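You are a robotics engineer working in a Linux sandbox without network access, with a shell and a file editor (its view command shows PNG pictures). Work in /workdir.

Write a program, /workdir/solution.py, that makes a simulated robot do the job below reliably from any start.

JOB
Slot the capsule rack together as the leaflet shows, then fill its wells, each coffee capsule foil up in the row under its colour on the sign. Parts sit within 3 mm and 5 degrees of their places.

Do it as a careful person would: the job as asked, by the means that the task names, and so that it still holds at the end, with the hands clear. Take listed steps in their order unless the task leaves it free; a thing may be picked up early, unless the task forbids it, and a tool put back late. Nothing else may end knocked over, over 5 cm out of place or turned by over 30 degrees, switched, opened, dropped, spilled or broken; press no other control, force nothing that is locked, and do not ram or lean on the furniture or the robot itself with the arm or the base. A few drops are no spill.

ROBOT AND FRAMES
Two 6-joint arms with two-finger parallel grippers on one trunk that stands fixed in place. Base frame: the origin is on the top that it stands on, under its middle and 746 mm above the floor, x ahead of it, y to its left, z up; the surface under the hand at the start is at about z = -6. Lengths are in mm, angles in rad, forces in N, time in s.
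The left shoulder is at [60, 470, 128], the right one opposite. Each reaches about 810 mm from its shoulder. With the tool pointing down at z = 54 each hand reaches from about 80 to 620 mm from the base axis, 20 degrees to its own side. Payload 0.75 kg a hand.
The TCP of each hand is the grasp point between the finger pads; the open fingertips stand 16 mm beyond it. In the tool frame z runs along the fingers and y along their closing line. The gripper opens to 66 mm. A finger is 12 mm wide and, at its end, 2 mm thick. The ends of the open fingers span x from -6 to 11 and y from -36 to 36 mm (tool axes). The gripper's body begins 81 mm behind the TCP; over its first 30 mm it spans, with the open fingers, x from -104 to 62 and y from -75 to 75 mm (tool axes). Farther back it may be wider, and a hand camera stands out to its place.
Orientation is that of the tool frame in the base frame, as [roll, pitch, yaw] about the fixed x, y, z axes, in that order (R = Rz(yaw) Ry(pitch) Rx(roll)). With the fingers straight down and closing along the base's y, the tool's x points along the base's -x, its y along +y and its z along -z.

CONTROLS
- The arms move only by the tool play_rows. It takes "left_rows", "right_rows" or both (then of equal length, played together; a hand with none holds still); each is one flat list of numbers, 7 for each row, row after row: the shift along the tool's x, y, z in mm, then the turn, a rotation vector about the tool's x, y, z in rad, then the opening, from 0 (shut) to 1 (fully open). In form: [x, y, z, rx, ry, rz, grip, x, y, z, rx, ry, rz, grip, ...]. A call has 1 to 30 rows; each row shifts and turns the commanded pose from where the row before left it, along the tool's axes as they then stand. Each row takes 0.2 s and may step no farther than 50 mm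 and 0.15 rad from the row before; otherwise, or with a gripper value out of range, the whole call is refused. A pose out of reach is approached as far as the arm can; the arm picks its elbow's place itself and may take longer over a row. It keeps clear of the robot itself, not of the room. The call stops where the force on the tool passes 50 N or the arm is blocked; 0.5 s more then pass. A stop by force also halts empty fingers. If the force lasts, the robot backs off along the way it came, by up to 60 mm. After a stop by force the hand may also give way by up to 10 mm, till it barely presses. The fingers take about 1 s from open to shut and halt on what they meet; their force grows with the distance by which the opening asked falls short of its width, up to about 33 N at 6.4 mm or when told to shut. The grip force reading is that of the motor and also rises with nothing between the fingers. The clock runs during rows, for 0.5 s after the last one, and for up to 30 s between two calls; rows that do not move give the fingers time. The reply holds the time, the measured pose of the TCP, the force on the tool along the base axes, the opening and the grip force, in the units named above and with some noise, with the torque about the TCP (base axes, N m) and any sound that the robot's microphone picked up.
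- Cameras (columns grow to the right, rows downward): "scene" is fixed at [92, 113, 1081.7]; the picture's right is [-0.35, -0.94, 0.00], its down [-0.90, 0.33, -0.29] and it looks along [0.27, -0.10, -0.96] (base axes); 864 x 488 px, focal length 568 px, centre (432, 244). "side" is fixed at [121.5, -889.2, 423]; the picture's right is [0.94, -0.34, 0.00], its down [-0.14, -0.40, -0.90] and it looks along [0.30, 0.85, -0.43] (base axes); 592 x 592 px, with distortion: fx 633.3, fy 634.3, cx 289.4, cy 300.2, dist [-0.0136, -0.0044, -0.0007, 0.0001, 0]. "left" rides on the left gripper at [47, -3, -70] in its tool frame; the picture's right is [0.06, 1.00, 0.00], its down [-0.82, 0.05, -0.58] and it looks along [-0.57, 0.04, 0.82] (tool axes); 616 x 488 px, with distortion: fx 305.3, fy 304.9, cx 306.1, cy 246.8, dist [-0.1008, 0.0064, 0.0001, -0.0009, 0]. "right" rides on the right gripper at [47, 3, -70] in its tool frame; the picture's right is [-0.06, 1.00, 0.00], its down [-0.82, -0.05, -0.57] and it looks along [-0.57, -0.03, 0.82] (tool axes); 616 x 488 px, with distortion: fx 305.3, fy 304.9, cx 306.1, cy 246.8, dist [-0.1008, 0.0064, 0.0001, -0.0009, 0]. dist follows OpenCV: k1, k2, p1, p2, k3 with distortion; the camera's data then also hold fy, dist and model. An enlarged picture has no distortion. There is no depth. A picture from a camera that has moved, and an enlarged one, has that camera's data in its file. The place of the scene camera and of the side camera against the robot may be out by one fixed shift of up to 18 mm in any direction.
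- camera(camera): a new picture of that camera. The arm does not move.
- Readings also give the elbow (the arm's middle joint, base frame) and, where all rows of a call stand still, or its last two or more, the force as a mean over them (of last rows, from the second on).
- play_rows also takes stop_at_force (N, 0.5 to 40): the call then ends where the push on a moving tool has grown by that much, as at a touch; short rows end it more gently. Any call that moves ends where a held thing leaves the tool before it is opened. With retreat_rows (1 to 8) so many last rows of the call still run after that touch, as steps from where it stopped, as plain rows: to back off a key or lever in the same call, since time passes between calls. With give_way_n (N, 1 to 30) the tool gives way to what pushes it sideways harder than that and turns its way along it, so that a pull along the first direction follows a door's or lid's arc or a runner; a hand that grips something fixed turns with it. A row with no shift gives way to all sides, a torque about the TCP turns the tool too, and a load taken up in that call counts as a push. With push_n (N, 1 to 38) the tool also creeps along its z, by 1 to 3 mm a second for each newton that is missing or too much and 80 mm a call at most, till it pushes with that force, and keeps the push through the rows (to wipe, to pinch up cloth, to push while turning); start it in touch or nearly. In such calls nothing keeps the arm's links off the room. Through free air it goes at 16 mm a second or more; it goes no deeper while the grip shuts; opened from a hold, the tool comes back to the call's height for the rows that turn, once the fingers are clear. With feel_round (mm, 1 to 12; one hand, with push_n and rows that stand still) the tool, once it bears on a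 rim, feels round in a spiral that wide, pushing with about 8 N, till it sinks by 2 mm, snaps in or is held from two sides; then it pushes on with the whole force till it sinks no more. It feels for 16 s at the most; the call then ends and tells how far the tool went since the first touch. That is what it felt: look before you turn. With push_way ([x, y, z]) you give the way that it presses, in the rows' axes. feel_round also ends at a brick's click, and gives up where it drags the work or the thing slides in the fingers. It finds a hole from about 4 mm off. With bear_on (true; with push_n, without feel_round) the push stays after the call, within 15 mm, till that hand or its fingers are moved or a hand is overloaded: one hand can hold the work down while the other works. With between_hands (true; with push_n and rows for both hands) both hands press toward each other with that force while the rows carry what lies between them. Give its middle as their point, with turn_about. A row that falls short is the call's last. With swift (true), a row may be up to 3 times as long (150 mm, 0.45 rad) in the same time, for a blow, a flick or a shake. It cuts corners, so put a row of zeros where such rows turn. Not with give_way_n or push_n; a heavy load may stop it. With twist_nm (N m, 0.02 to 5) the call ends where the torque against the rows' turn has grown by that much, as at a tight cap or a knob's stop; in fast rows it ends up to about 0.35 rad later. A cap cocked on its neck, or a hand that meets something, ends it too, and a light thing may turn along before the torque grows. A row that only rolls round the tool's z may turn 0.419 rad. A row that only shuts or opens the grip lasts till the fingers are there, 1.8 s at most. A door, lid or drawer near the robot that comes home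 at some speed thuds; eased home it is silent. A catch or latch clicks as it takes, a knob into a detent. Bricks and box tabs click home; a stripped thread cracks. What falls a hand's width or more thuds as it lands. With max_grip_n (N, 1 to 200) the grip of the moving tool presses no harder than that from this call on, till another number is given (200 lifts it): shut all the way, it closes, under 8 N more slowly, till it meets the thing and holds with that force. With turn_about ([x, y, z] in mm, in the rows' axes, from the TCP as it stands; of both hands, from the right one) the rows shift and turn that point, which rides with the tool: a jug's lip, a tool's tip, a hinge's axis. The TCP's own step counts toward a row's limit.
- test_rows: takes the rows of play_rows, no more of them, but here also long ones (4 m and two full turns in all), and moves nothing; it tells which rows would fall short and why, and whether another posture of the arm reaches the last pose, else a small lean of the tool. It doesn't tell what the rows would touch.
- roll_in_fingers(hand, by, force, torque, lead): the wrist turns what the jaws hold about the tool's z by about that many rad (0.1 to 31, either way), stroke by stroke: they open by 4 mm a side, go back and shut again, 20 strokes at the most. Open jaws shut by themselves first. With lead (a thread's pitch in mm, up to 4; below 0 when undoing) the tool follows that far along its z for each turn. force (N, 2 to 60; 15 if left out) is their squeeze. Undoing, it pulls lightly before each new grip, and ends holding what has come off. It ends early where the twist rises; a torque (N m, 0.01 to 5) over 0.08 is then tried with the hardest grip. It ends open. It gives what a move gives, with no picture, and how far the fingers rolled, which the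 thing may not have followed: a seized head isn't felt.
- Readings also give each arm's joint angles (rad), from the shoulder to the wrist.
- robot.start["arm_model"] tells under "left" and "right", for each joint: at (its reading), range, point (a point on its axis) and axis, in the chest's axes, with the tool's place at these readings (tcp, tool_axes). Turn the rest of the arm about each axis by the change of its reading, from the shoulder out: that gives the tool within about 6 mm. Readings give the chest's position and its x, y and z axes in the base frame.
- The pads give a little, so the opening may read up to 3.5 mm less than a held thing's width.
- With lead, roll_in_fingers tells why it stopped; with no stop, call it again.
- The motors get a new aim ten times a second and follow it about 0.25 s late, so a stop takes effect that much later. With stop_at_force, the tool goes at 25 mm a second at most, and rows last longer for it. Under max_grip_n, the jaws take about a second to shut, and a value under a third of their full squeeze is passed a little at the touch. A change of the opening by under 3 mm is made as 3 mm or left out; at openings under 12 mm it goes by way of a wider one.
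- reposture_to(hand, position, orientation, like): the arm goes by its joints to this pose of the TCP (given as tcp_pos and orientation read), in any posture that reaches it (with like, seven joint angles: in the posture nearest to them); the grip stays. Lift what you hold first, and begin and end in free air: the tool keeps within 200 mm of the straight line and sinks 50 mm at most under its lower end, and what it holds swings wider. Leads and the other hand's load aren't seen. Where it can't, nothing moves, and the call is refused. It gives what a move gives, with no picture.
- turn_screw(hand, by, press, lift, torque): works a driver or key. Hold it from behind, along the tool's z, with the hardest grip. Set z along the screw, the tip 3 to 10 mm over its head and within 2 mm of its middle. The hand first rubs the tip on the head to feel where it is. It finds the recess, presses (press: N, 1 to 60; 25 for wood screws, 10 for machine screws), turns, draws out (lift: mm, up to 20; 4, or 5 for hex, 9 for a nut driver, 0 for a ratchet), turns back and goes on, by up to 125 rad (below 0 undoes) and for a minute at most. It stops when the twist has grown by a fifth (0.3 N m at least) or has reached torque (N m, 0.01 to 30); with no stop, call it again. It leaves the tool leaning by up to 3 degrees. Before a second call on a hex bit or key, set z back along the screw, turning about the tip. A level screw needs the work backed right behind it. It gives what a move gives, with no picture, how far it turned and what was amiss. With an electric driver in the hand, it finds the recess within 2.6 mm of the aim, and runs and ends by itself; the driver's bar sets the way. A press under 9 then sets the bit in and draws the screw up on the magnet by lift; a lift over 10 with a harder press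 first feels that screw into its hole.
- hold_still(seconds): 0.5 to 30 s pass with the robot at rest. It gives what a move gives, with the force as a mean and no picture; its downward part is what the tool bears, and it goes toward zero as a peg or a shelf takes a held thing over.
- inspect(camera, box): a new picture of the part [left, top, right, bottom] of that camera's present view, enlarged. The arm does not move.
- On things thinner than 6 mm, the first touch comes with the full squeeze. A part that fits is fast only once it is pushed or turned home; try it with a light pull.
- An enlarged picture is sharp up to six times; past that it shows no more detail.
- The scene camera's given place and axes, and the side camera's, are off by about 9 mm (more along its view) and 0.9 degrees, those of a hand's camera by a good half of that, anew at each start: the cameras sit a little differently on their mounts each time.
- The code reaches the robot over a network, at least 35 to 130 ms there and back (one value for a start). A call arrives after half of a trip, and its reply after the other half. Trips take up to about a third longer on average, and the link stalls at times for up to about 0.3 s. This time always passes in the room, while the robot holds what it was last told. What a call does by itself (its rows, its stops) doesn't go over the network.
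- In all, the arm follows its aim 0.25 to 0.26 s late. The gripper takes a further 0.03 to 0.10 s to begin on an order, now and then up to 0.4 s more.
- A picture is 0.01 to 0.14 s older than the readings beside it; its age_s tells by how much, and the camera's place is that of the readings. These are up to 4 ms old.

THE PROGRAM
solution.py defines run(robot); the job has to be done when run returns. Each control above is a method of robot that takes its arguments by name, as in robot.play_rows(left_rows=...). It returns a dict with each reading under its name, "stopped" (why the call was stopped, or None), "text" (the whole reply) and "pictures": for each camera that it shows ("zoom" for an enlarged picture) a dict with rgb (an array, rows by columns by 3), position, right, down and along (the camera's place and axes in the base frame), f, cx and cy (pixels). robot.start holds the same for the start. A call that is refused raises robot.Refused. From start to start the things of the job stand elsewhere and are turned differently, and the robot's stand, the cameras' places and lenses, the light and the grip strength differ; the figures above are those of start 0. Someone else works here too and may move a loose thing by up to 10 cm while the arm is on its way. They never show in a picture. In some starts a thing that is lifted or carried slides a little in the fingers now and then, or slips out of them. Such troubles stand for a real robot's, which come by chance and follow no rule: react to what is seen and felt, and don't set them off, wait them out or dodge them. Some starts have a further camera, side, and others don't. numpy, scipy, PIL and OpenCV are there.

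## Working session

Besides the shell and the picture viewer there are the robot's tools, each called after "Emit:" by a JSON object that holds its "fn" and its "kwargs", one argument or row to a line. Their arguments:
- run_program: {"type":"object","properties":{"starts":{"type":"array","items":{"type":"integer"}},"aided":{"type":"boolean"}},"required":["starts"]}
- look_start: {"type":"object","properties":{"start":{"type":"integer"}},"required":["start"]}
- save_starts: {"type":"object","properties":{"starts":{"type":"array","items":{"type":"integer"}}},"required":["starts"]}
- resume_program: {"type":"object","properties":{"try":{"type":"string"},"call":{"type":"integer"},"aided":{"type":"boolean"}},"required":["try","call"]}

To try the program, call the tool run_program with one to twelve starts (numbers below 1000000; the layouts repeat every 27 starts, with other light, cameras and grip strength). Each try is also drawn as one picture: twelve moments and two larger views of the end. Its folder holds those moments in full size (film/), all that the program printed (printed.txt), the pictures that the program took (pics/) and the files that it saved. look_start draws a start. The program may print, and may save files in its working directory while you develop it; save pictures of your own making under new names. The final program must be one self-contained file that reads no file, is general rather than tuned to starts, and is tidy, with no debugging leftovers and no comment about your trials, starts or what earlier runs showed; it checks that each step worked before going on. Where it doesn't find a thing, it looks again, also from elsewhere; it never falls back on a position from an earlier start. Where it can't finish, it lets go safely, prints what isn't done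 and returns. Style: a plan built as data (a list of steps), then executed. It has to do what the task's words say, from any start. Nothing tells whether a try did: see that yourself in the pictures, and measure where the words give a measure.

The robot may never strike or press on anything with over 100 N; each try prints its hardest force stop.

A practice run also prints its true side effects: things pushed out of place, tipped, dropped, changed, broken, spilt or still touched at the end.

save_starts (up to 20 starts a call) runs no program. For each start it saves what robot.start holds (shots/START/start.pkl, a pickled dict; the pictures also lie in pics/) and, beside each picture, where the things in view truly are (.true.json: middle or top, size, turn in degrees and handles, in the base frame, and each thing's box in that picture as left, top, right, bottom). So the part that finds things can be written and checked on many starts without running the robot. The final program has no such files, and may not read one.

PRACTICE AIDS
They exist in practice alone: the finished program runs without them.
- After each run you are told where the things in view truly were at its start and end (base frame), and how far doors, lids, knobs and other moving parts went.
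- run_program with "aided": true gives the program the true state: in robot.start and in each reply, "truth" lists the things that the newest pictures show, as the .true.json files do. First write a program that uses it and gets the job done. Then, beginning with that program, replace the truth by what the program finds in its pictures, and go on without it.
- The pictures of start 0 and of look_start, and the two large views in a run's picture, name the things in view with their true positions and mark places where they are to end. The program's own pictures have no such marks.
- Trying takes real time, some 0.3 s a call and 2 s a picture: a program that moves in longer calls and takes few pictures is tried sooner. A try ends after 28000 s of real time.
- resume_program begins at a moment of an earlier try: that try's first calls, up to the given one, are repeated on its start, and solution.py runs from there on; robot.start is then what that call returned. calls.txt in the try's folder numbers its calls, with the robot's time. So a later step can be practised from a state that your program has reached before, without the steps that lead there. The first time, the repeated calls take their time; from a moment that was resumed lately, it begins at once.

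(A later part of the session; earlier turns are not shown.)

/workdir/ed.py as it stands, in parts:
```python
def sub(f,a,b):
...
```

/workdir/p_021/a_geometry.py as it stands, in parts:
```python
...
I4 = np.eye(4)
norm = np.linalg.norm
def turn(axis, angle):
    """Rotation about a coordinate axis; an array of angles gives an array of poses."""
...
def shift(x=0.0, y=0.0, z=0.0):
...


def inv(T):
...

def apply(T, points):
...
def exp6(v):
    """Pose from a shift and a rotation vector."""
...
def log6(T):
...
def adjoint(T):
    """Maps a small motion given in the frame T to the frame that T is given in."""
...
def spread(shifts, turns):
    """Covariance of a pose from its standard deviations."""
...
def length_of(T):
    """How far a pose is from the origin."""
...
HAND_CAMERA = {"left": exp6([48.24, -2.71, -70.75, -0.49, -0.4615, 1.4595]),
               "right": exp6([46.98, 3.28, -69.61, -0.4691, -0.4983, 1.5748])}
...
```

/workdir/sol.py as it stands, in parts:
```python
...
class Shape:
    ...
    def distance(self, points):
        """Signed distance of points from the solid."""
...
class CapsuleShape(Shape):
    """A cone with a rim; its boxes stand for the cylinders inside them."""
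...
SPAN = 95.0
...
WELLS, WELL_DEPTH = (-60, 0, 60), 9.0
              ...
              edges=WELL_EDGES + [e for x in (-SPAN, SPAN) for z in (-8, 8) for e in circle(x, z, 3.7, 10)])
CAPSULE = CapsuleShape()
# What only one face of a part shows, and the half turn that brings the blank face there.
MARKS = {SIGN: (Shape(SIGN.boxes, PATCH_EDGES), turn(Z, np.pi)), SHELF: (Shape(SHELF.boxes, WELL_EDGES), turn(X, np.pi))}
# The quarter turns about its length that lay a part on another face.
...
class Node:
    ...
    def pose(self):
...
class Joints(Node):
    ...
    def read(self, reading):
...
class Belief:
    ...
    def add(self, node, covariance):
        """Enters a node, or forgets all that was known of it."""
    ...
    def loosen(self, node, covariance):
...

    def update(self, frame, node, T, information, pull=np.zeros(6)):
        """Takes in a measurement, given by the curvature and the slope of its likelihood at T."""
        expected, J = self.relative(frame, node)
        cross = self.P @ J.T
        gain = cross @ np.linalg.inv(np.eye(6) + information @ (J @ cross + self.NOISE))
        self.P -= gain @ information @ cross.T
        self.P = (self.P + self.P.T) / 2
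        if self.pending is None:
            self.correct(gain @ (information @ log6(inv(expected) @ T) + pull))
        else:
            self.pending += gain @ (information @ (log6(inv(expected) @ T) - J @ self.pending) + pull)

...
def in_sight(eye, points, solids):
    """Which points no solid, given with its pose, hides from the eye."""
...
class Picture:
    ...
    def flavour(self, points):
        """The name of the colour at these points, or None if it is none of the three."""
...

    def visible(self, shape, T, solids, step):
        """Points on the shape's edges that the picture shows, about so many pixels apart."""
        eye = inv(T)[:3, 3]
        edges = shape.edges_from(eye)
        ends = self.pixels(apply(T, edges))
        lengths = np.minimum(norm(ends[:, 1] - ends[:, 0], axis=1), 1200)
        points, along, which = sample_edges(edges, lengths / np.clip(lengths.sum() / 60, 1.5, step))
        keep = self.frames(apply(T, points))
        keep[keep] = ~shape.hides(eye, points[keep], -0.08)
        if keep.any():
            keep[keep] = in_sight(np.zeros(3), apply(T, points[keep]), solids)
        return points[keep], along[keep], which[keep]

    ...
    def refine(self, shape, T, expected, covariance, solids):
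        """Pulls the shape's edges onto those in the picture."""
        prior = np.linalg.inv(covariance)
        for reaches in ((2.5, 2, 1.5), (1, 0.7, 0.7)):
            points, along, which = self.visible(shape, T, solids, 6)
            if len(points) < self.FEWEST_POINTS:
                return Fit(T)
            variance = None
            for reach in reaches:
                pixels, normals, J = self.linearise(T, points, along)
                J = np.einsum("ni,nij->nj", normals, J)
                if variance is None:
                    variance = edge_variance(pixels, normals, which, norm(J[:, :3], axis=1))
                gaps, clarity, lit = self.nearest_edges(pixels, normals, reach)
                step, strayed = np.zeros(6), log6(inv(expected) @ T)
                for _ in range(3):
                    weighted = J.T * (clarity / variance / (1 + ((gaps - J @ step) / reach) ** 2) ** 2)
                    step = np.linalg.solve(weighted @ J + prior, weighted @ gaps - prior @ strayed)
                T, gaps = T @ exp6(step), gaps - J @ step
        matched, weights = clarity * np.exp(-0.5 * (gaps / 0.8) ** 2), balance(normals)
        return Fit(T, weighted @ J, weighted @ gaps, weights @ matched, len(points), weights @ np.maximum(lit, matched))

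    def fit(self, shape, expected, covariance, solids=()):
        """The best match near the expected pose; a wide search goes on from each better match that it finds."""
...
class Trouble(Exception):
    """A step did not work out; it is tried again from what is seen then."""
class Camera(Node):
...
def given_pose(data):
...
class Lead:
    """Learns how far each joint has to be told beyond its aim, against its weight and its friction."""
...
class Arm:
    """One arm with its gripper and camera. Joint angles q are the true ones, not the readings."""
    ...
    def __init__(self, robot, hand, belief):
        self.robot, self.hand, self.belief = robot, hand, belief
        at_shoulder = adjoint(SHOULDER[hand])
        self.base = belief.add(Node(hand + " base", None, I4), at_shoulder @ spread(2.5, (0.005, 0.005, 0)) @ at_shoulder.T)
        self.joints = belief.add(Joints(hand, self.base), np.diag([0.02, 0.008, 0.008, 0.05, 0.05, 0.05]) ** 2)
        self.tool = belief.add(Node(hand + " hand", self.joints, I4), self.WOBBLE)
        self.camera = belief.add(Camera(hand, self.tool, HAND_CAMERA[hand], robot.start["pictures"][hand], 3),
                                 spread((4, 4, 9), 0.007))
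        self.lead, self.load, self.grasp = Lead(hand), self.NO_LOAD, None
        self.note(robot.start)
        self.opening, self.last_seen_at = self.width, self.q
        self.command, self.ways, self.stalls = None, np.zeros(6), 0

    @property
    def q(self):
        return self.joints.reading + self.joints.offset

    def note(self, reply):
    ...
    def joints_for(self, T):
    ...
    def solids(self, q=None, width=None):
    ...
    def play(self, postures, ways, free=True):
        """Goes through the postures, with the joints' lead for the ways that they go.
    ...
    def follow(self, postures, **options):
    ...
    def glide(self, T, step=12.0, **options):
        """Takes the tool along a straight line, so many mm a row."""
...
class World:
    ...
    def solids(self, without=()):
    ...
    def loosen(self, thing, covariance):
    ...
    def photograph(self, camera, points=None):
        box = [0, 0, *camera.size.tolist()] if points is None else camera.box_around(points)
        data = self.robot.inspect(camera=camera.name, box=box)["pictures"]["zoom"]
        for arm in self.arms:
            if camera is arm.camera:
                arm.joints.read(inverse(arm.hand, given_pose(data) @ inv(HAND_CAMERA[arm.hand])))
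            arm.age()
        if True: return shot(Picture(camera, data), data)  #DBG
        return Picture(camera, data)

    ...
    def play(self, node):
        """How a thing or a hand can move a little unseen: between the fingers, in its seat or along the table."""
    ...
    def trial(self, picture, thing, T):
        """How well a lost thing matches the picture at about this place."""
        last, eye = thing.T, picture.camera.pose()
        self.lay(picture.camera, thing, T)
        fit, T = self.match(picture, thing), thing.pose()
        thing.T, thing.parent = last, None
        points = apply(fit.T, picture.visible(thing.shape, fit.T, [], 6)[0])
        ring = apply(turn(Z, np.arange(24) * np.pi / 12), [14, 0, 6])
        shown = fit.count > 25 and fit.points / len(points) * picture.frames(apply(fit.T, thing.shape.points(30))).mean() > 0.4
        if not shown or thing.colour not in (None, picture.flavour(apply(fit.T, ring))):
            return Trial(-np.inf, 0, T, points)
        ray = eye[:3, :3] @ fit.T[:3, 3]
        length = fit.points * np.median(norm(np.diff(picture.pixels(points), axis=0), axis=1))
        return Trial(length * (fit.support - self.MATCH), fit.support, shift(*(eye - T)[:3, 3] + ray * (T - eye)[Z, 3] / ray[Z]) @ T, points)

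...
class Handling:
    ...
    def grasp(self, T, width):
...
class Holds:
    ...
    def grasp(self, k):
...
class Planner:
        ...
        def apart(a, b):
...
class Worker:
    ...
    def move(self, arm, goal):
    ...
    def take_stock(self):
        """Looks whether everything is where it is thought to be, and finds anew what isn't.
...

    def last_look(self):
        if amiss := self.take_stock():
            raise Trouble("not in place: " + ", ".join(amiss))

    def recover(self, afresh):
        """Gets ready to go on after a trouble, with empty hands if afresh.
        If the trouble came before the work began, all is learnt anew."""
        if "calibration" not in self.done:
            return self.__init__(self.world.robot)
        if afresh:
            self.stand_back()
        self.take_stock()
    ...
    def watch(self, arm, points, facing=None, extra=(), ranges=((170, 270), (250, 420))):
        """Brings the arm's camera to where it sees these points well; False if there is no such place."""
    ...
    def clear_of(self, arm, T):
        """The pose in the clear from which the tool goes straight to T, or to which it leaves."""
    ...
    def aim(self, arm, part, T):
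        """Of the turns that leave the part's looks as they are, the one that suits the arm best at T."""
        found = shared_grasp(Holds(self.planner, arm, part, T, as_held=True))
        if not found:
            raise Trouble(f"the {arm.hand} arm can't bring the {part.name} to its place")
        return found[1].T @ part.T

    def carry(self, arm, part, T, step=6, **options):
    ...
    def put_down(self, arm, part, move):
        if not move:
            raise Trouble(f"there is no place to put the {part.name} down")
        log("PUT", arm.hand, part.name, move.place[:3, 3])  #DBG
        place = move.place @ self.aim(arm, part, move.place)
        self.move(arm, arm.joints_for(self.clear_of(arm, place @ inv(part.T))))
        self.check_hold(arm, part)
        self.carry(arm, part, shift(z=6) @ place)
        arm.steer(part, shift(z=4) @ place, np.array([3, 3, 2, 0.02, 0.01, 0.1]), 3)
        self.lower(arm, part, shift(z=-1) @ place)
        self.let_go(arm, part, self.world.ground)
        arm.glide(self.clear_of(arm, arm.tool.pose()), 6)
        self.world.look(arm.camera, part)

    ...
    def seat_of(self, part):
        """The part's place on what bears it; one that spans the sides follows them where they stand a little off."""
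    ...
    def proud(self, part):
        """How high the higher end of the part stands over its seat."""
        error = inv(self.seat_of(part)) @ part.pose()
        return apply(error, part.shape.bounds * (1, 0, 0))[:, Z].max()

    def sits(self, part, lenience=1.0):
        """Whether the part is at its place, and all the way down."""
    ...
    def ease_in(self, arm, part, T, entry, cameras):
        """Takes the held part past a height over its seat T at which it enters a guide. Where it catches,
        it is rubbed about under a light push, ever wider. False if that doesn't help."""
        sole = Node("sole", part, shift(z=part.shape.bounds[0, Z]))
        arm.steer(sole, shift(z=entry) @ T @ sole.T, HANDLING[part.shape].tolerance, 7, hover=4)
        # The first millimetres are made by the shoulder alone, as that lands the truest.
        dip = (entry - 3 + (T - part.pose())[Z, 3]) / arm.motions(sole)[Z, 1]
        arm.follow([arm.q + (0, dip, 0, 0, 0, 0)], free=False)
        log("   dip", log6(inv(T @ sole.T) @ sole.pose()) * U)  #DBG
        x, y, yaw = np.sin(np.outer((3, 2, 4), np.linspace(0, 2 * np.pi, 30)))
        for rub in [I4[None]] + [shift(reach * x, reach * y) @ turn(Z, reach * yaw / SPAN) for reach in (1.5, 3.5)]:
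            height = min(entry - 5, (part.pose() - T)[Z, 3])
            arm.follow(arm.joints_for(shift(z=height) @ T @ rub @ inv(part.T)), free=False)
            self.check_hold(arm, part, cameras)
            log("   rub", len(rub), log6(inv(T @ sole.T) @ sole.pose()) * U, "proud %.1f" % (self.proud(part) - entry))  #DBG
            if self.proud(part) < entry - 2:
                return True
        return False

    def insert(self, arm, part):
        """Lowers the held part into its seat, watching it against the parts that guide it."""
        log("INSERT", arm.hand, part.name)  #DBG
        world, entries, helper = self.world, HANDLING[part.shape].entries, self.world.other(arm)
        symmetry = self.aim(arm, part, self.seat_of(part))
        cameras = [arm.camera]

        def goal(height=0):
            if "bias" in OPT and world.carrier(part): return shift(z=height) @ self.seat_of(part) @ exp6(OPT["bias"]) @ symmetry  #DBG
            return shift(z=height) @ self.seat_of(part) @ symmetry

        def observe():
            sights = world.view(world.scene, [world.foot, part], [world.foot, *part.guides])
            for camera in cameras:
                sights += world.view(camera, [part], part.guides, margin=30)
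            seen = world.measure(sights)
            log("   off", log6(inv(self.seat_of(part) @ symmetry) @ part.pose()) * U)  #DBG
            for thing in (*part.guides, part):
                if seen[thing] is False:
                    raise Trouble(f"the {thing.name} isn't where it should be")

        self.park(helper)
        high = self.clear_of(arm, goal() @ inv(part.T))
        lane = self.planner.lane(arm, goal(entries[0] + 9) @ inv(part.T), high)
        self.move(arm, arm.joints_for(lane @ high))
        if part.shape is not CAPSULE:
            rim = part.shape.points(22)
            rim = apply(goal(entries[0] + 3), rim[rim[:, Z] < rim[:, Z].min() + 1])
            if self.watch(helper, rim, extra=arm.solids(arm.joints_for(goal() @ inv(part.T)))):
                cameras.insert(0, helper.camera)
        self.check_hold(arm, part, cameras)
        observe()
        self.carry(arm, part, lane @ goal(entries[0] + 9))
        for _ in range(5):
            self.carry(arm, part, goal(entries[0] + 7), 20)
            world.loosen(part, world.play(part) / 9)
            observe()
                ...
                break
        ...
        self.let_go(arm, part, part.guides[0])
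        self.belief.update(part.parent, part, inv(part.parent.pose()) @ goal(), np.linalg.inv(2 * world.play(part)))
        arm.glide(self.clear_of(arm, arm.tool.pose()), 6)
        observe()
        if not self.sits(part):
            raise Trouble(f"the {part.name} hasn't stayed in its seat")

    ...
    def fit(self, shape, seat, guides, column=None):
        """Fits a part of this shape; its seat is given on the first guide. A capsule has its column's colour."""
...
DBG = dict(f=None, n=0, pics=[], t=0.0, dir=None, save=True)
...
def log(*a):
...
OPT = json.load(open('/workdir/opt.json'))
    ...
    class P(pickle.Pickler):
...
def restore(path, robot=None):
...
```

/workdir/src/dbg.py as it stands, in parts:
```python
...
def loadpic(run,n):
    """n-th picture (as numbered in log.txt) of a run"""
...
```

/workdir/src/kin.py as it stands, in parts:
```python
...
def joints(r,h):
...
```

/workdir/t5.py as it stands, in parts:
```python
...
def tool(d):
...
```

View /tmp/a.png

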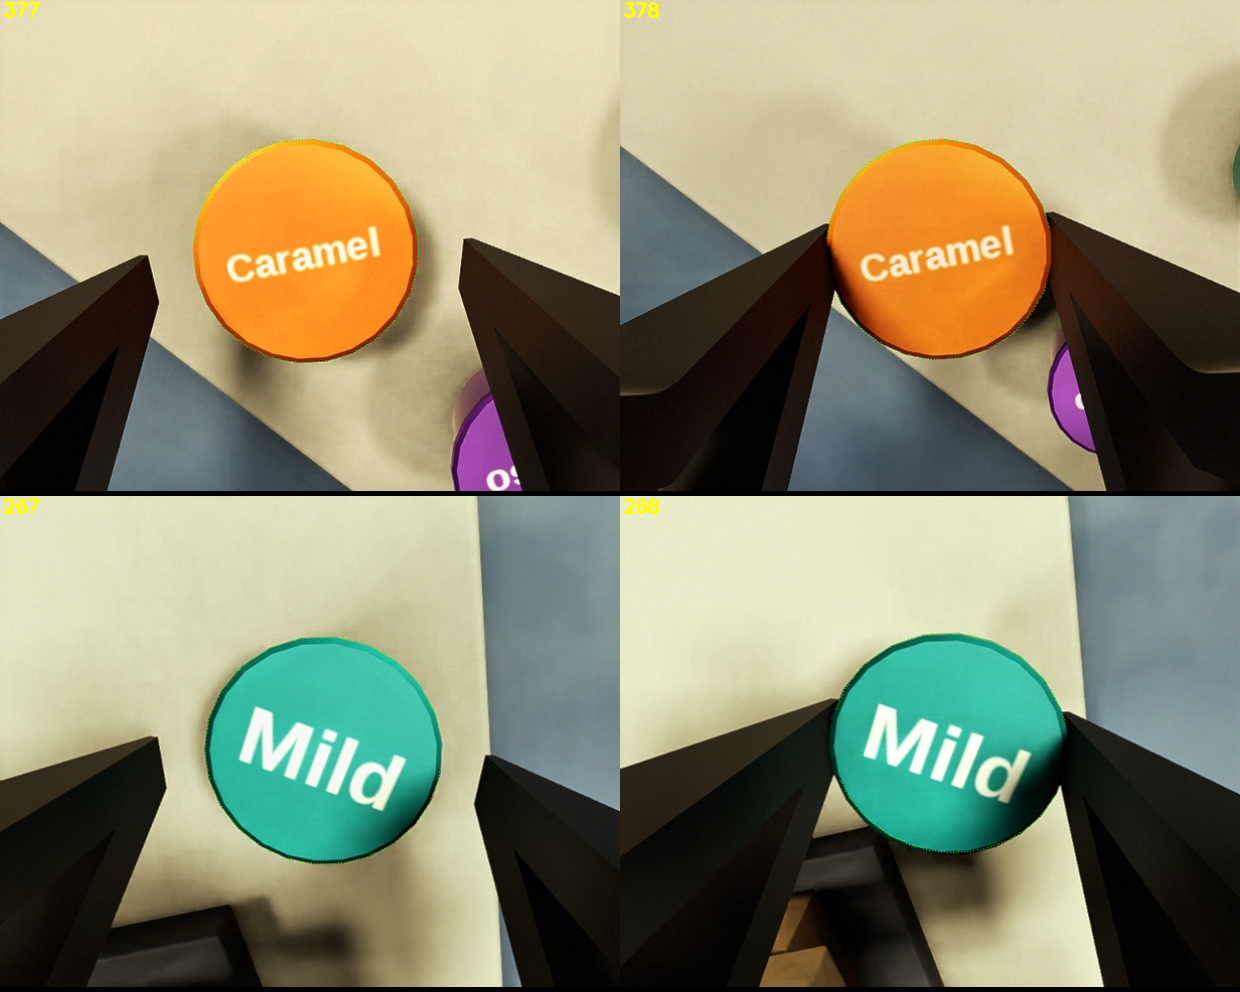

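```bash
cd /workdir && cat > t61.py <<'E'
import sys;sys.path.insert(0,'src')
from dbg import *
for f in sorted(glob.glob('shots/*/start.pkl'),key=lambda f:int(f.split('/')[1])):
    S=pickle.load(open(f,'rb'))
    for h in ('left','right'):
        T=shift(*S[h+'_tcp_pos']);T[:3,:3]=Rotation.from_euler('xyz',S[h+'_orientation']).as_matrix()
        d=log6(inv(HAND_CAMERA[h])@inv(T)@given_pose(S['pictures'][h]))*U
        if norm(d[:3])>.45 or norm(d[3:])>2.5:print(f,h,d)
for run,k,h in (('022_start228',14,'left'),('022_start232',15,'right'),('021_start220',14,'right')):
    import re
    t=open(f'runs/{run}/log.txt').read().split(f'===== {k}_0')[0];n=int(re.findall(r'#(\d+) '+h,t)[-1]);now=float(t.split()[-1])
    w=restore(f'runs/{run}/s/{k}_0.pkl')[0].world;a=w.arms[h=='right'];S=a.reply
    T=shift(*S[h+'_tcp_pos']);T[:3,:3]=Rotation.from_euler('xyz',S[h+'_orientation']).as_matrix()
    print(run,h,log6(inv(HAND_CAMERA[h])@inv(T)@given_pose(loadpic(run,n)))*U)
E
python t61.py; ls shots | wc -l; grep -n -B2 -A4 "HAND_CAMERA" p/a_geometry.py
```

```text
shots/3/start.pkl left [-0.31 -0.35  0.31  0.66  0.83 -0.37]
shots/4/start.pkl left [ 0.11 -0.13 -0.05 -1.66 -1.72  2.6 ]
shots/5/start.pkl right [-0.1   0.07  0.17  0.3   3.25 -1.  ]
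shots/8/start.pkl right [-0.2   0.08  2.54  1.13  1.98 -1.48]
shots/9/start.pkl left [-0.2  -0.17 -0.06  4.19  0.56  1.55]
shots/9/start.pkl right [ 0.19 -0.01 -0.26  4.42  0.19  1.01]
shots/15/start.pkl right [ 0.14  0.04  0.09  1.47 -0.69 -2.02]
shots/18/start.pkl right [-0.07 -0.49  0.16 -0.14  0.03 -0.92]
shots/19/start.pkl right [ 0.33  0.1   0.43  1.1   1.72 -0.48]
shots/22/start.pkl left [ 0.15 -0.22 -0.46  0.72 -1.91 -1.03]
shots/22/start.pkl right [ 0.01 -0.11 -0.31 -0.07 -0.75 -2.48]
shots/23/start.pkl left [ 0.11  0.01 -0.18  2.37 -0.6  -1.38]
shots/23/start.pkl right [-0.08 -0.11 -0.18  2.7  -1.35 -3.1 ]
shots/25/start.pkl right [ 0.28  0.13 -0.18  0.78  0.9  -2.48]
shots/26/start.pkl left [-0.04 -0.72  3.58  1.49  0.23 -1.28]
shots/29/start.pkl right [ 0.4  -0.01 -0.13  2.16 -1.25  0.9 ]
shots/30/start.pkl left [ 0.08 -0.11  0.24  2.25 -1.84  2.52]
shots/30/start.pkl right [-0.14  0.13 -0.27  3.26  0.7   0.02]
shots/31/start.pkl right [ 0.19  0.26 -0.05  2.89 -0.32 -0.68]
shots/33/start.pkl right [ 0.23 -0.19 -0.    0.96 -2.41 -0.48]
shots/34/start.pkl right [ 0.35 -0.16  0.    0.91  1.76 -2.92]
shots/35/start.pkl right [ 0.01  0.42 -0.18  0.02 -0.21 -1.24]
shots/37/start.pkl left [ 0.03 -0.18  0.06  2.31 -0.73 -2.6 ]
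shots/37/start.pkl right [ 0.09 -0.32  0.03  1.43 -0.45 -2.4 ]
shots/38/start.pkl left [ 0.03 -0.05 -0.1  -0.55 -3.01 -0.85]
shots/39/start.pkl left [-0.16 -0.08 -0.24 -1.07 -1.88 -1.52]
022_start228 left [0.08 0.19 3.98 0.03 1.17 0.07]
022_start232 right [ 0.13  0.23  4.18  0.21 -0.72 -0.25]
021_start220 right [ 0.31 -0.31 -0.21  4.05 -1.56 -1.83]
40
87-
88-SHOULDER = {"left": shift(60, 470, 128), "right": shift(60, -470, 128)}
89:HAND_CAMERA = {"left": exp6([48.24, -2.71, -70.75, -0.49, -0.4615, 1.4595]),
90-               "right": exp6([46.98, 3.28, -69.61, -0.4691, -0.4983, 1.5748])}
91-LINK, ELBOW_SET, HAND = 300.0, 60.0, 199.8
92-# The joint ranges that are used: short of the stops, of a straight elbow and of a straight wrist.
93-Q_LOW = np.array([-2.2, -1.7, 0.38, -2.2, 0.22, -2.98])
```

```bash
cd /workdir && cp -r p p_022
python - <<'E'
from ed import *
sub('e','''        self.camera = belief.add(Camera(hand, self.tool, HAND_CAMERA[hand], robot.start["pictures"][hand], 3),
                                 spread((4, 4, 9), 0.007))
        self.lead, self.load, self.grasp = Lead(hand), self.NO_LOAD, None
        self.note(robot.start)
''','''        self.note(robot.start)
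        picture = robot.start["pictures"][hand]
        # The camera's given place on the hand is the usual one, unless it differs by more than the readings' noise.
        off = (inv(self.joints.T @ HAND_CAMERA[hand]) @ given_pose(picture))[:3, 3]
        self.mount = HAND_CAMERA[hand] @ shift(*off * (abs(off) > (1, 1, 0.6)))
        self.camera = belief.add(Camera(hand, self.tool, self.mount, picture, 3), spread((4, 4, 9), 0.007))
        self.lead, self.load, self.grasp = Lead(hand), self.NO_LOAD, None
''')
sub('f','inv(HAND_CAMERA[arm.hand])','inv(arm.mount)')
sub('c','''    def update(self, frame''','''    def relabel(self, node, T):
        """From now on the node's frame is the one that lies at T in its present one."""
        node.T, change = node.T @ T, adjoint(inv(T))
        self.P[node.block] = change @ self.P[node.block]
        self.P[:, node.block] = self.P[:, node.block] @ change.T

    def update(self, frame''')
sub('d','''    def visible(self, shape, T, solids, step):
        """Points on the shape's edges that the picture shows, about so many pixels apart."""''','''    def visible(self, shape, T, solids, step, nearness=1.0):
        """Points on the shape's edges that the picture shows, about so many pixels apart.
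        The solids hide them as if they stood at this share of their distance."""''')
sub('d','in_sight(np.zeros(3), apply(T, points[keep]), solids)','in_sight(np.zeros(3), nearness * apply(T, points[keep]), solids)')
sub('d','''            points, along, which = self.visible(shape, T, solids, 6)
''','''            nearness = length_of(expected) / length_of(T) if shape is CAPSULE else 1.0
            points, along, which = self.visible(shape, T, solids, 6, nearness)
''')
sub('b','''CAPSULE = CapsuleShape()
''','''CAPSULE = CapsuleShape()
FOIL = apply(turn(Z, np.arange(24) * np.pi / 12), [14, 0, 6])
''')
sub('f','''        ring = apply(turn(Z, np.arange(24) * np.pi / 12), [14, 0, 6])
''','')
sub('f','apply(fit.T, ring)','apply(fit.T, FOIL)')
sub('h','''        """Of the turns that leave the part's looks as they are, the one that suits the arm best at T."""''',
'''        """Of the frames in which the part looks the same, gives it the one that suits the arm best at T."""''')
sub('h','''        return found[1].T @ part.T
''','''        arm.grasp = arm.grasp._replace(T=found[1].T @ part.T @ arm.grasp.T)  #DBG
        self.belief.relabel(part, inv(found[1].T @ part.T))
''')
sub('h','''        place = move.place @ self.aim(arm, part, move.place)
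''','''        place = move.place
        self.aim(arm, part, place)
''')
sub('h','''        symmetry = self.aim(arm, part, self.seat_of(part))
''','''        self.aim(arm, part, self.seat_of(part))
''')
sub('h',''' @ exp6(OPT["bias"]) @ symmetry''',''' @ exp6(OPT["bias"])''')
sub('h','''            return shift(z=height) @ self.seat_of(part) @ symmetry''','''            return shift(z=height) @ self.seat_of(part)''')
sub('h','''inv(self.seat_of(part) @ symmetry)''','''inv(self.seat_of(part))''')
sub('h','''        if part.shape is not CAPSULE:
            rim = part.shape.points(22)
            rim = apply(goal(entries[0] + 3), rim[rim[:, Z] < rim[:, Z].min() + 1])
            if self.watch(helper, rim, extra=arm.solids(arm.joints_for(goal() @ inv(part.T)))):
                cameras.insert(0, helper.camera)
''','''        rim = part.shape.points(22)
        rim = apply(goal(entries[0] + 3), rim[rim[:, Z] < rim[:, Z].min() + 1])
        if self.watch(helper, rim, extra=arm.solids(arm.joints_for(goal() @ inv(part.T)))):
            cameras.insert(0, helper.camera)
''')
sub('h','''        self.belief.update(part.parent, part, inv(part.parent.pose()) @ goal(), np.linalg.inv(2 * world.play(part)))
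        arm.glide(self.clear_of(arm, arm.tool.pose()), 6)
        observe()
''','''        if part.shape is CAPSULE:
            world.loosen(part, spread(2.5, (0.15, 0.15, 0)))
        arm.glide(self.clear_of(arm, arm.tool.pose()), 6)
        observe()
        if self.sits(part, lenience=1.5):
            self.belief.update(part.parent, part, inv(part.parent.pose()) @ goal(), np.linalg.inv(2 * world.play(part)))
''')
sub('h','''        for rub in [I4[None]] + [shift(reach * x, reach * y) @ turn(Z, reach * yaw / SPAN) for reach in (1.5, 3.5)]:
            height = min(entry - 5, (part.pose() - T)[Z, 3])
            arm.follow(arm.joints_for(shift(z=height) @ T @ rub @ inv(part.T)), free=False)
''','''        for reach in (0, 1.5, 3.5):
            rub = shift(reach * x, reach * y) @ turn(Z, reach * yaw / SPAN) if reach else I4[None]
            height = min(entry - 5, (part.pose() - T)[Z, 3])
            arm.follow(arm.joints_for(shift(z=height) @ T @ rub @ inv(part.T)), free=False)
            self.world.loosen(part, 2 * reach * self.world.play(part))
''')
sub('h','''    def last_look(self):
        if amiss := self.take_stock():
            raise Trouble("not in place: " + ", ".join(amiss))
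''','''    def last_look(self):
        if amiss := self.take_stock():
            raise Trouble("not in place: " + ", ".join(amiss))
        world, sign = self.world, self.done["sign"].pose()
        picture = world.photograph(world.scene, np.array([part.pose()[:3, 3] for part in world.parts]))
        for T in (part.pose() for part in world.parts if part.shape is CAPSULE):
            wanted = self.done["reading the sign"][abs((inv(sign) @ T)[X, 3] - np.array(WELLS)).argmin()]
            log("   colour", wanted, picture.flavour(apply(inv(world.scene.pose()) @ T, FOIL)))  #DBG
            if picture.flavour(apply(inv(world.scene.pose()) @ T, FOIL)) not in (wanted, None):
                raise Trouble(f"a capsule of another colour sits in the {wanted} row")
''')
E
grep -n "def length_of" -A3 p/a_geometry.py; python build.py && python t60.py | cut -c1-20,60-140; cat opt.json
```

```text
81:def length_of(T):
82-    """How far a pose is from the origin."""
83-    return norm(T[..., :3, 3], axis=-1)
84-
2375 lines
purple capsule 1 [  360.73] 47 {} 46 0.99 [ 0.37  0.33  0.61 17.78 17.8  27.24]
purple capsule 2 [  .05 -1318.31] 60 {} 59 0.96 [ 0.35  0.32  0.63 17.86 17.88 26.65]
purple capsule 3 [  511.69] 51 {'shelf 2': 5} 44 0.98 [ 0.35  0.34  0.63 17.89 17.93 27.27]
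purple capsule 4 [  .65 -1309.01] 50 {'shelf 1': 5} 45 0.93 [ 0.7   0.35  0.31 17.63 17.75 38.65]
orange capsule 1 [ -] 47 {} 46 0.99 [ 0.29  0.29  0.63 17.73 17.63 25.98]
orange capsule 2 [  883.81] 53 {} 59 0.96 [ 0.32  0.38  0.6  17.81 17.77 26.74]
orange capsule 3 [  090.81] 49 {} 48 0.97 [ 0.33  0.33  0.63 17.77 17.8  26.51]
orange capsule 4 [  .29 -2102.55] 53 {} 52 0.98 [ 0.36  0.33  0.63 17.84 17.94 27.9 ]
teal capsule 1 [  -08.5 ] 60 {} 59 0.99 [ 0.38  0.36  0.64 18.13 18.22 27.39]
teal capsule 2 [  -08.75] 52 {} 50 0.94 [ 0.32  0.32  0.64 17.33 17.45 26.22]
teal capsule 3 [-0.146 0.99 [ 0.31  0.38  0.61 17.83 17.78 26.62]
teal capsule 4 [    2 -1306.63] 49 {} 47 0.98 [ 0.64  0.33  0.41 17.67 17.79 32.99]
{}
```

Emit:
{"fn": "run_program", "kwargs": {
  "starts": [234,235,236,237,238,239,240,241]
}}

```text
start 234: the program ran to its end; ended at 1160 s after 925 calls; force stops 0; side effects: none; picture: runs/023_start234/film.png
truly, at the start (base frame, mm): slate foot middle [361.0, 83.0, 10.0], turned -97.0 degrees; stepped side middle [567.0, 371.0, 91.0], turned -97.0 degrees; stepped side middle [521.0, 376.0, 91.0], turned -97.0 degrees; cross rail middle [436.0, 386.0, 26.0], turned -97.0 degrees; flavour sign middle [478.0, 382.0, 42.0], turned -97.0 degrees; capsule shelf middle [363.0, 395.0, 11.0], turned -95.0 degrees; coffee capsule middle [369.0, -114.0, 15.0], turned -97.0 degrees; coffee capsule middle [352.0, -261.0, 15.0], turned -3.0 degrees; coffee capsule middle [361.0, -188.0, 15.0], turned -50.0 degrees; capsule shelf middle [260.0, 386.0, 11.0], turned -103.0 degrees; coffee capsule middle [428.0, -196.0, 15.0], turned 138.0 degrees; coffee capsule middle [516.0, -69.0, 15.0], turned -170.0 degrees; coffee capsule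 middle [429.0, -113.0, 15.0], turned 3.0 degrees; capsule shelf middle [285.0, -215.0, 11.0], turned -98.0 degrees; coffee capsule middle [377.0, -395.0, 11.0], turned 136.0 degrees; coffee capsule middle [260.0, -381.0, 11.0], turned 77.0 degrees
truly, at the end (base frame, mm): slate foot middle [361.0, 83.0, 10.0], turned -97.0 degrees; stepped side middle [350.0, -11.0, 87.0], turned -7.0 degrees; stepped side middle [373.0, 178.0, 87.0], turned -7.0 degrees; cross rail middle [363.0, 84.0, 73.0], turned -97.0 degrees; flavour sign middle [465.0, 72.0, 166.0], turned -97.0 degrees; capsule shelf middle [429.0, 76.0, 121.0], turned 83.0 degrees; coffee capsule middle [437.0, 135.0, 132.0], turned -61.0 degrees; coffee capsule middle [378.0, 82.0, 108.0], turned 64.0 degrees; coffee capsule middle [371.0, 23.0, 108.0], turned -1.0 degrees; capsule shelf middle [378.0, 82.0, 97.0], turned 83.0 degrees; coffee capsule middle [385.0, 142.0, 108.0], turned -174.0 degrees; coffee capsule middle [429.0, 76.0, 132.0], turned 136.0 degrees; coffee capsule middle [421.0, 16.0, 132.0], turned -77.0 degrees; capsule shelf middle [326.0, 88.0, 73.0], turned 84.0 degrees; coffee capsule middle [281.0, 153.0, 60.0], turned -97.0 degrees; coffee capsule middle [325.0, 89.0, 84.0], turned -96.0 degrees
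The rack is built and filled.

start 235: the program ran to its end; ended at 2015 s after 1409 calls; force stops 0; side effects: none; picture: runs/023_start235/film.png
truly, at the start (base frame, mm): slate foot middle [446.0, 77.0, 10.0], turned -176.0 degrees; stepped side middle [517.0, 349.0, 91.0], turned -84.0 degrees; stepped side middle [472.0, 344.0, 91.0], turned -84.0 degrees; cross rail middle [386.0, 335.0, 26.0], turned -84.0 degrees; flavour sign middle [428.0, 339.0, 42.0], turned -84.0 degrees; capsule shelf middle [312.0, 327.0, 11.0], turned -82.0 degrees; coffee capsule middle [434.0, -168.0, 15.0], turned -84.0 degrees; coffee capsule middle [450.0, -315.0, 15.0], turned 10.0 degrees; coffee capsule middle [291.0, -126.0, 15.0], turned -44.0 degrees; capsule shelf middle [174.0, 215.0, 9.0], turned 116.0 degrees; coffee capsule middle [281.0, -205.0, 15.0], turned -178.0 degrees; coffee capsule middle [569.0, -153.0, 15.0], turned -68.0 degrees; coffee capsule middle [501.0, -161.0, 15.0], turned 104.0 degrees; capsule shelf middle [374.0, -285.0, 11.0], turned -85.0 degrees; coffee capsule middle [525.0, -381.0, 15.0], turned -115.0 degrees; coffee capsule middle [458.0, -389.0, 15.0], turned 57.0 degrees
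truly, at the end (base frame, mm): slate foot middle [447.0, 76.0, 10.0], turned -176.0 degrees; stepped side middle [542.0, 82.0, 87.0], turned -86.0 degrees; stepped side middle [352.0, 69.0, 87.0], turned -86.0 degrees; cross rail middle [447.0, 74.0, 73.0], turned -176.0 degrees; flavour sign middle [454.0, -28.0, 166.0], turned -176.0 degrees; capsule shelf middle [452.0, 7.0, 121.0], turned 4.0 degrees; coffee capsule middle [508.0, 64.0, 108.0], turned -152.0 degrees; coffee capsule middle [448.0, 60.0, 108.0], turned -59.0 degrees; coffee capsule middle [392.0, 2.0, 132.0], turned -51.0 degrees; capsule shelf middle [448.0, 60.0, 97.0], turned 4.0 degrees; coffee capsule middle [512.0, 11.0, 132.0], turned -155.0 degrees; coffee capsule middle [452.0, 8.0, 132.0], turned 99.0 degrees; coffee capsule middle [388.0, 55.0, 108.0], turned -169.0 degrees; capsule shelf middle [444.0, 111.0, 73.0], turned -176.0 degrees; coffee capsule middle [502.0, 167.0, 60.0], turned 27.0 degrees; coffee capsule middle [445.0, 112.0, 84.0], turned -132.0 degrees
second shelf: the left arm was stopped: stopped in row 5 (left hand): the held thing left the tool; the commanded pose is now the measured one
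third shelf: the left arm was stopped: stopped in row 9 (left hand): the held thing left the tool; the commanded pose is now the measured one
capsule 1 of the second shelf: there is no clear way for the left arm
capsule 1 of the second shelf: there is no clear way for the left arm
capsule 1 of the second shelf: there is no clear way for the left arm
capsule 1 of the second shelf: there is no clear way for the left arm
The rack is built and filled.

start 236: the program ran to its end; ended at 764 s after 334 calls; force stops 0; side effects: none; picture: runs/023_start236/film.png
truly, at the start (base frame, mm): slate foot middle [398.0, 30.0, 10.0], turned -112.0 degrees; stepped side middle [549.0, 332.0, 91.0], turned -88.0 degrees; stepped side middle [503.0, 331.0, 91.0], turned -88.0 degrees; cross rail middle [417.0, 328.0, 26.0], turned -88.0 degrees; flavour sign middle [459.0, 329.0, 42.0], turned -88.0 degrees; capsule shelf middle [343.0, 325.0, 11.0], turned -87.0 degrees; coffee capsule middle [427.0, -177.0, 15.0], turned -88.0 degrees; coffee capsule middle [432.0, -325.0, 15.0], turned 6.0 degrees; coffee capsule middle [430.0, -251.0, 15.0], turned -41.0 degrees; capsule shelf middle [95.0, 222.0, 3.0], turned 42.0 degrees; coffee capsule middle [498.0, -249.0, 15.0], turned 147.0 degrees; coffee capsule middle [563.0, -173.0, 15.0], turned -72.0 degrees; coffee capsule middle [495.0, -175.0, 15.0], turned 100.0 degrees; capsule shelf middle [359.0, -290.0, 11.0], turned -89.0 degrees; coffee capsule middle [496.0, -429.0, 15.0], turned 90.0 degrees; coffee capsule middle [428.0, -454.0, 11.0], turned -164.0 degrees
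truly, at the end (base frame, mm): slate foot middle [398.0, 30.0, 10.0], turned -112.0 degrees; stepped side middle [364.0, -59.0, 87.0], turned -22.0 degrees; stepped side middle [433.0, 118.0, 87.0], turned -22.0 degrees; cross rail middle [417.0, 328.0, 26.0], turned -88.0 degrees; flavour sign middle [459.0, 329.0, 42.0], turned -88.0 degrees; capsule shelf middle [343.0, 325.0, 11.0], turned -87.0 degrees; coffee capsule middle [427.0, -177.0, 15.0], turned -88.0 degrees; coffee capsule middle [432.0, -325.0, 15.0], turned 6.0 degrees; coffee capsule middle [430.0, -251.0, 15.0], turned -41.0 degrees; capsule shelf middle [95.0, 222.0, 3.0], turned 42.0 degrees; coffee capsule middle [498.0, -249.0, 15.0], turned 147.0 degrees; coffee capsule middle [563.0, -173.0, 15.0], turned -72.0 degrees; coffee capsule middle [495.0, -175.0, 15.0], turned 100.0 degrees; capsule shelf middle [359.0, -290.0, 11.0], turned -89.0 degrees; coffee capsule middle [496.0, -429.0, 15.0], turned 90.0 degrees; coffee capsule middle [428.0, -454.0, 11.0], turned -164.0 degrees
rail: the orange capsule 2 isn't where it was
rail: no way was found to bring the rail to its place
rail: no way was found to bring the rail to its place
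rail: no way was found to bring the rail to its place
rail: no way was found to bring the rail to its place
rail: no way was found to bring the rail to its place
rail: no way was found to bring the rail to its place
Not done: rail, sign, top shelf, second shelf, third shelf, bottom shelf, reading the sign, capsule 1 of the top shelf, capsule 2 of the top shelf, capsule 3 of the top shelf, capsule 1 of the second shelf, capsule 2 of the second shelf, capsule 3 of the second shelf, capsule 1 of the third shelf, capsule 2 of the third shelf, capsule 3 of the third shelf, capsule 1 of the bottom shelf, capsule 2 of the bottom shelf, capsule 3 of the bottom shelf, last look

start 237: the program ran to its end; ended at 1278 s after 958 calls; force stops 0; side effects: none; picture: runs/023_start237/film.png
truly, at the start (base frame, mm): slate foot middle [383.0, 83.0, 12.0], turned -2.0 degrees; stepped side middle [561.0, 340.0, 93.0], turned -91.0 degrees; stepped side middle [515.0, 341.0, 93.0], turned -91.0 degrees; cross rail middle [429.0, 343.0, 28.0], turned -91.0 degrees; flavour sign middle [471.0, 342.0, 44.0], turned -91.0 degrees; capsule shelf middle [313.0, 372.0, 13.0], turned 89.0 degrees; coffee capsule middle [480.0, -159.0, 17.0], turned -43.0 degrees; coffee capsule middle [411.0, -310.0, 17.0], turned 3.0 degrees; coffee capsule middle [412.0, -236.0, 17.0], turned -44.0 degrees; capsule shelf middle [233.0, 371.0, 13.0], turned -94.0 degrees; coffee capsule middle [480.0, -237.0, 17.0], turned 144.0 degrees; coffee capsule middle [554.0, -141.0, 17.0], turned 60.0 degrees; coffee capsule middle [394.0, -81.0, 17.0], turned -7.0 degrees; capsule shelf middle [339.0, -271.0, 13.0], turned -92.0 degrees; coffee capsule middle [477.0, -385.0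, 17.0], turned -122.0 degrees; coffee capsule middle [263.0, -384.0, 17.0], turned 123.0 degrees
truly, at the end (base frame, mm): slate foot middle [384.0, 83.0, 12.0], turned -2.0 degrees; stepped side middle [479.0, 81.0, 89.0], turned 88.0 degrees; stepped side middle [289.0, 87.0, 89.0], turned 88.0 degrees; cross rail middle [384.0, 84.0, 76.0], turned -2.0 degrees; flavour sign middle [388.0, 187.0, 168.0], turned -2.0 degrees; capsule shelf middle [386.0, 153.0, 123.0], turned -2.0 degrees; coffee capsule middle [326.0, 154.0, 134.0], turned -60.0 degrees; coffee capsule middle [385.0, 100.0, 110.0], turned 142.0 degrees; coffee capsule middle [444.0, 98.0, 110.0], turned -76.0 degrees; capsule shelf middle [384.0, 100.0, 99.0], turned 178.0 degrees; coffee capsule middle [324.0, 102.0, 110.0], turned 111.0 degrees; coffee capsule middle [386.0, 153.0, 134.0], turned 167.0 degrees; coffee capsule middle [446.0, 150.0, 134.0], turned -171.0 degrees; capsule shelf middle [383.0, 48.0, 75.0], turned 178.0 degrees; coffee capsule middle [322.0, -1.0, 62.0], turned -4.0 degrees; coffee capsule middle [383.0, 49.0, 86.0], turned 49.0 degrees
capsule 3 of the second shelf: the teal capsule 2 isn't where it was
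The rack is built and filled.

start 238: the program ran to its end; ended at 1296 s after 965 calls; force stops 0; side effects: none; picture: runs/023_start238/film.png
truly, at the start (base frame, mm): slate foot middle [377.0, 55.0, 9.0], turned -97.0 degrees; stepped side middle [584.0, 342.0, 90.0], turned -97.0 degrees; stepped side middle [539.0, 348.0, 90.0], turned -97.0 degrees; cross rail middle [453.0, 358.0, 25.0], turned -97.0 degrees; flavour sign middle [495.0, 353.0, 41.0], turned -97.0 degrees; capsule shelf middle [382.0, 345.0, 10.0], turned 81.0 degrees; coffee capsule middle [386.0, -143.0, 14.0], turned -97.0 degrees; coffee capsule middle [368.0, -290.0, 14.0], turned -3.0 degrees; coffee capsule middle [377.0, -216.0, 14.0], turned -50.0 degrees; capsule shelf middle [218.0, 330.0, 9.0], turned -177.0 degrees; coffee capsule middle [444.0, -224.0, 14.0], turned 138.0 degrees; coffee capsule middle [521.0, -159.0, 14.0], turned -81.0 degrees; coffee capsule middle [453.0, -151.0, 14.0], turned 91.0 degrees; capsule shelf middle [301.0, -243.0, 10.0], turned -98.0 degrees; coffee capsule middle [427.0, -371.0, 14.0], turned -128.0 degrees; coffee capsule middle [359.0, -363.0, 14.0], turned 44.0 degrees
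truly, at the end (base frame, mm): slate foot middle [377.0, 55.0, 9.0], turned -97.0 degrees; stepped side middle [366.0, -39.0, 86.0], turned -7.0 degrees; stepped side middle [389.0, 149.0, 86.0], turned -7.0 degrees; cross rail middle [379.0, 55.0, 73.0], turned -97.0 degrees; flavour sign middle [481.0, 43.0, 165.0], turned -97.0 degrees; capsule shelf middle [445.0, 46.0, 120.0], turned -97.0 degrees; coffee capsule middle [453.0, 106.0, 131.0], turned -53.0 degrees; coffee capsule middle [394.0, 54.0, 107.0], turned -99.0 degrees; coffee capsule middle [388.0, -5.0, 107.0], turned -159.0 degrees; capsule shelf middle [394.0, 54.0, 96.0], turned 83.0 degrees; coffee capsule middle [402.0, 113.0, 107.0], turned -168.0 degrees; coffee capsule middle [445.0, 46.0, 131.0], turned -126.0 degrees; coffee capsule middle [439.0, -13.0, 131.0], turned -1.0 degrees; capsule shelf middle [342.0, 59.0, 72.0], turned 83.0 degrees; coffee capsule middle [298.0, 125.0, 59.0], turned -44.0 degrees; coffee capsule middle [343.0, 59.0, 83.0], turned 147.0 degrees
capsule 2 of the top shelf: the orange capsule 2 isn't where it was
The rack is built and filled.

start 239: the program ran to its end; ended at 1219 s after 927 calls; force stops 0; side effects: none; picture: runs/023_start239/film.png
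truly, at the start (base frame, mm): slate foot middle [383.0, 49.0, 12.0], turned -93.0 degrees; stepped side middle [569.0, 350.0, 93.0], turned -93.0 degrees; stepped side middle [523.0, 352.0, 93.0], turned -93.0 degrees; cross rail middle [437.0, 356.0, 28.0], turned -93.0 degrees; flavour sign middle [479.0, 354.0, 44.0], turned -93.0 degrees; capsule shelf middle [363.0, 360.0, 13.0], turned -91.0 degrees; coffee capsule middle [405.0, -148.0, 17.0], turned -93.0 degrees; coffee capsule middle [398.0, -296.0, 17.0], turned 1.0 degrees; coffee capsule middle [546.0, -84.0, 17.0], turned -56.0 degrees; capsule shelf middle [192.0, 304.0, 11.0], turned 176.0 degrees; coffee capsule middle [469.0, -225.0, 17.0], turned 142.0 degrees; coffee capsule middle [541.0, -155.0, 17.0], turned -77.0 degrees; coffee capsule middle [473.0, -151.0, 17.0], turned 95.0 degrees; capsule shelf middle [328.0, -254.0, 13.0], turned -94.0 degrees; coffee capsule middle [462.0, -373.0, 17.0], turned -124.0 degrees; coffee capsule middle [381.0, -405.0, 17.0], turned -5.0 degrees
truly, at the end (base frame, mm): slate foot middle [383.0, 49.0, 12.0], turned -93.0 degrees; stepped side middle [379.0, -46.0, 89.0], turned -3.0 degrees; stepped side middle [388.0, 144.0, 89.0], turned -3.0 degrees; cross rail middle [385.0, 49.0, 75.0], turned -93.0 degrees; flavour sign middle [487.0, 44.0, 168.0], turned -93.0 degrees; capsule shelf middle [452.0, 46.0, 123.0], turned 87.0 degrees; coffee capsule middle [455.0, 106.0, 134.0], turned -141.0 degrees; coffee capsule middle [401.0, 49.0, 110.0], turned 74.0 degrees; coffee capsule middle [398.0, -11.0, 110.0], turned -121.0 degrees; capsule shelf middle [400.0, 49.0, 99.0], turned 87.0 degrees; coffee capsule middle [404.0, 109.0, 110.0],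 turned -156.0 degrees; coffee capsule middle [452.0, 46.0, 134.0], turned -46.0 degrees; coffee capsule middle [449.0, -14.0, 134.0], turned 20.0 degrees; capsule shelf middle [348.0, 51.0, 75.0], turned 87.0 degrees; coffee capsule middle [300.0, 114.0, 62.0], turned 177.0 degrees; coffee capsule middle [349.0, 52.0, 86.0], turned -112.0 degrees
bottom shelf: no way was found to bring the shelf 2 to its place
The rack is built and filled.

start 240: the program ran to its end; ended at 1230 s after 972 calls; force stops 0; side effects: none; picture: runs/023_start240/film.png
truly, at the start (base frame, mm): slate foot middle [384.0, 85.0, 7.0], turned -83.0 degrees; stepped side middle [517.0, 414.0, 88.0], turned -83.0 degrees; stepped side middle [471.0, 408.0, 88.0], turned -83.0 degrees; cross rail middle [386.0, 398.0, 23.0], turned -83.0 degrees; flavour sign middle [428.0, 403.0, 39.0], turned -83.0 degrees; capsule shelf middle [312.0, 389.0, 8.0], turned -82.0 degrees; coffee capsule middle [439.0, -104.0, 12.0], turned -83.0 degrees; coffee capsule middle [456.0, -251.0, 12.0], turned 11.0 degrees; coffee capsule middle [567.0, -16.0, 12.0], turned 22.0 degrees; capsule shelf middle [231.0, 374.0, 8.0], turned -85.0 degrees; coffee capsule middle [515.0, -170.0, 12.0], turned 152.0 degrees; coffee capsule middle [574.0, -88.0, 12.0], turned -67.0 degrees; coffee capsule middle [506.0, -96.0, 12.0], turned 105.0 degrees; capsule shelf middle [380.0, -222.0, 8.0], turned -84.0 degrees; coffee capsule middle [533.0, -317.0, 12.0], turned -114.0 degrees; coffee capsule middle [403.0, -387.0, 9.0], turned 86.0 degrees
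truly, at the end (base frame, mm): slate foot middle [384.0, 86.0, 7.0], turned -83.0 degrees; stepped side middle [395.0, -8.0, 84.0], turned 7.0 degrees; stepped side middle [373.0, 180.0, 84.0], turned 7.0 degrees; cross rail middle [385.0, 86.0, 70.0], turned 97.0 degrees; flavour sign middle [487.0, 98.0, 163.0], turned -83.0 degrees; capsule shelf middle [451.0, 94.0, 118.0], turned 97.0 degrees; coffee capsule middle [444.0, 154.0, 129.0], turned -105.0 degrees; coffee capsule middle [401.0, 88.0, 105.0], turned -71.0 degrees; coffee capsule middle [407.0, 29.0, 105.0], turned -28.0 degrees; capsule shelf middle [400.0, 88.0, 94.0], turned 97.0 degrees; coffee capsule middle [393.0, 148.0, 105.0], turned -155.0 degrees; coffee capsule middle [451.0, 95.0, 129.0], turned -104.0 degrees; coffee capsule middle [458.0, 35.0, 129.0], turned 43.0 degrees; capsule shelf middle [297.0, 76.0, 46.0], turned 97.0 degrees; coffee capsule middle [290.0, 136.0, 57.0], turned -154.0 degrees; coffee capsule middle [348.0, 82.0, 81.0], turned -130.0 degrees
The rack is built and filled.

start 241: the program ran to its end; ended at 817 s after 473 calls; force stops 0; side effects: none; picture: runs/023_start241/film.png
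truly, at the start (base frame, mm): slate foot middle [336.0, -11.0, 10.0], turned -91.0 degrees; stepped side middle [510.0, 297.0, 91.0], turned -91.0 degrees; stepped side middle [464.0, 298.0, 91.0], turned -91.0 degrees; cross rail middle [378.0, 299.0, 26.0], turned -91.0 degrees; flavour sign middle [420.0, 298.0, 42.0], turned -91.0 degrees; capsule shelf middle [304.0, 299.0, 11.0], turned -89.0 degrees; coffee capsule middle [366.0, -206.0, 15.0], turned -91.0 degrees; coffee capsule middle [364.0, -354.0, 15.0], turned 3.0 degrees; coffee capsule middle [365.0, -280.0, 15.0], turned -44.0 degrees; capsule shelf middle [127.0, 270.0, 8.0], turned -28.0 degrees; coffee capsule middle [433.0, -281.0, 15.0], turned 144.0 degrees; coffee capsule middle [502.0, -208.0, 15.0], turned -75.0 degrees; coffee capsule middle [431.0, -180.0, 15.0], turned -170.0 degrees; capsule shelf middle [292.0, -316.0, 11.0], turned -92.0 degrees; coffee capsule middle [431.0, -429.0, 15.0], turned -122.0 degrees; coffee capsule middle [363.0, -428.0, 15.0], turned 50.0 degrees
truly, at the end (base frame, mm): slate foot middle [336.0, -11.0, 10.0], turned -91.0 degrees; stepped side middle [335.0, -106.0, 87.0], turned -1.0 degrees; stepped side middle [336.0, 84.0, 87.0], turned -1.0 degrees; cross rail middle [337.0, -11.0, 73.0], turned 90.0 degrees; flavour sign middle [440.0, -13.0, 166.0], turned -90.0 degrees; capsule shelf middle [304.0, 299.0, 11.0], turned -89.0 degrees; coffee capsule middle [366.0, -206.0, 15.0], turned -91.0 degrees; coffee capsule middle [364.0, -354.0, 15.0], turned 3.0 degrees; coffee capsule middle [365.0, -280.0, 15.0], turned -44.0 degrees; capsule shelf middle [127.0, 270.0, 8.0], turned -28.0 degrees; coffee capsule middle [433.0, -281.0, 15.0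], turned 144.0 degrees; coffee capsule middle [502.0, -208.0, 15.0], turned -75.0 degrees; coffee capsule middle [431.0, -180.0, 15.0], turned -170.0 degrees; capsule shelf middle [292.0, -316.0, 11.0], turned -92.0 degrees; coffee capsule middle [431.0, -429.0, 15.0], turned -122.0 degrees; coffee capsule middle [363.0, -428.0, 15.0], turned 50.0 degrees
top shelf: the shelf 3 isn't where it was
top shelf: the fingers missed the shelf 3
top shelf: the fingers missed the shelf 3
top shelf: the shelf 3 isn't where it was
top shelf: the shelf 3 isn't where it was
top shelf: the shelf 3 isn't where it was
top shelf: the shelf 3 isn't where it was
Not done: top shelf, second shelf, third shelf, bottom shelf, reading the sign, capsule 1 of the top shelf, capsule 2 of the top shelf, capsule 3 of the top shelf, capsule 1 of the second shelf, capsule 2 of the second shelf, capsule 3 of the second shelf, capsule 1 of the third shelf, capsule 2 of the third shelf, capsule 3 of the third shelf, capsule 1 of the bottom shelf, capsule 2 of the bottom shelf, capsule 3 of the bottom shelf, last look
```

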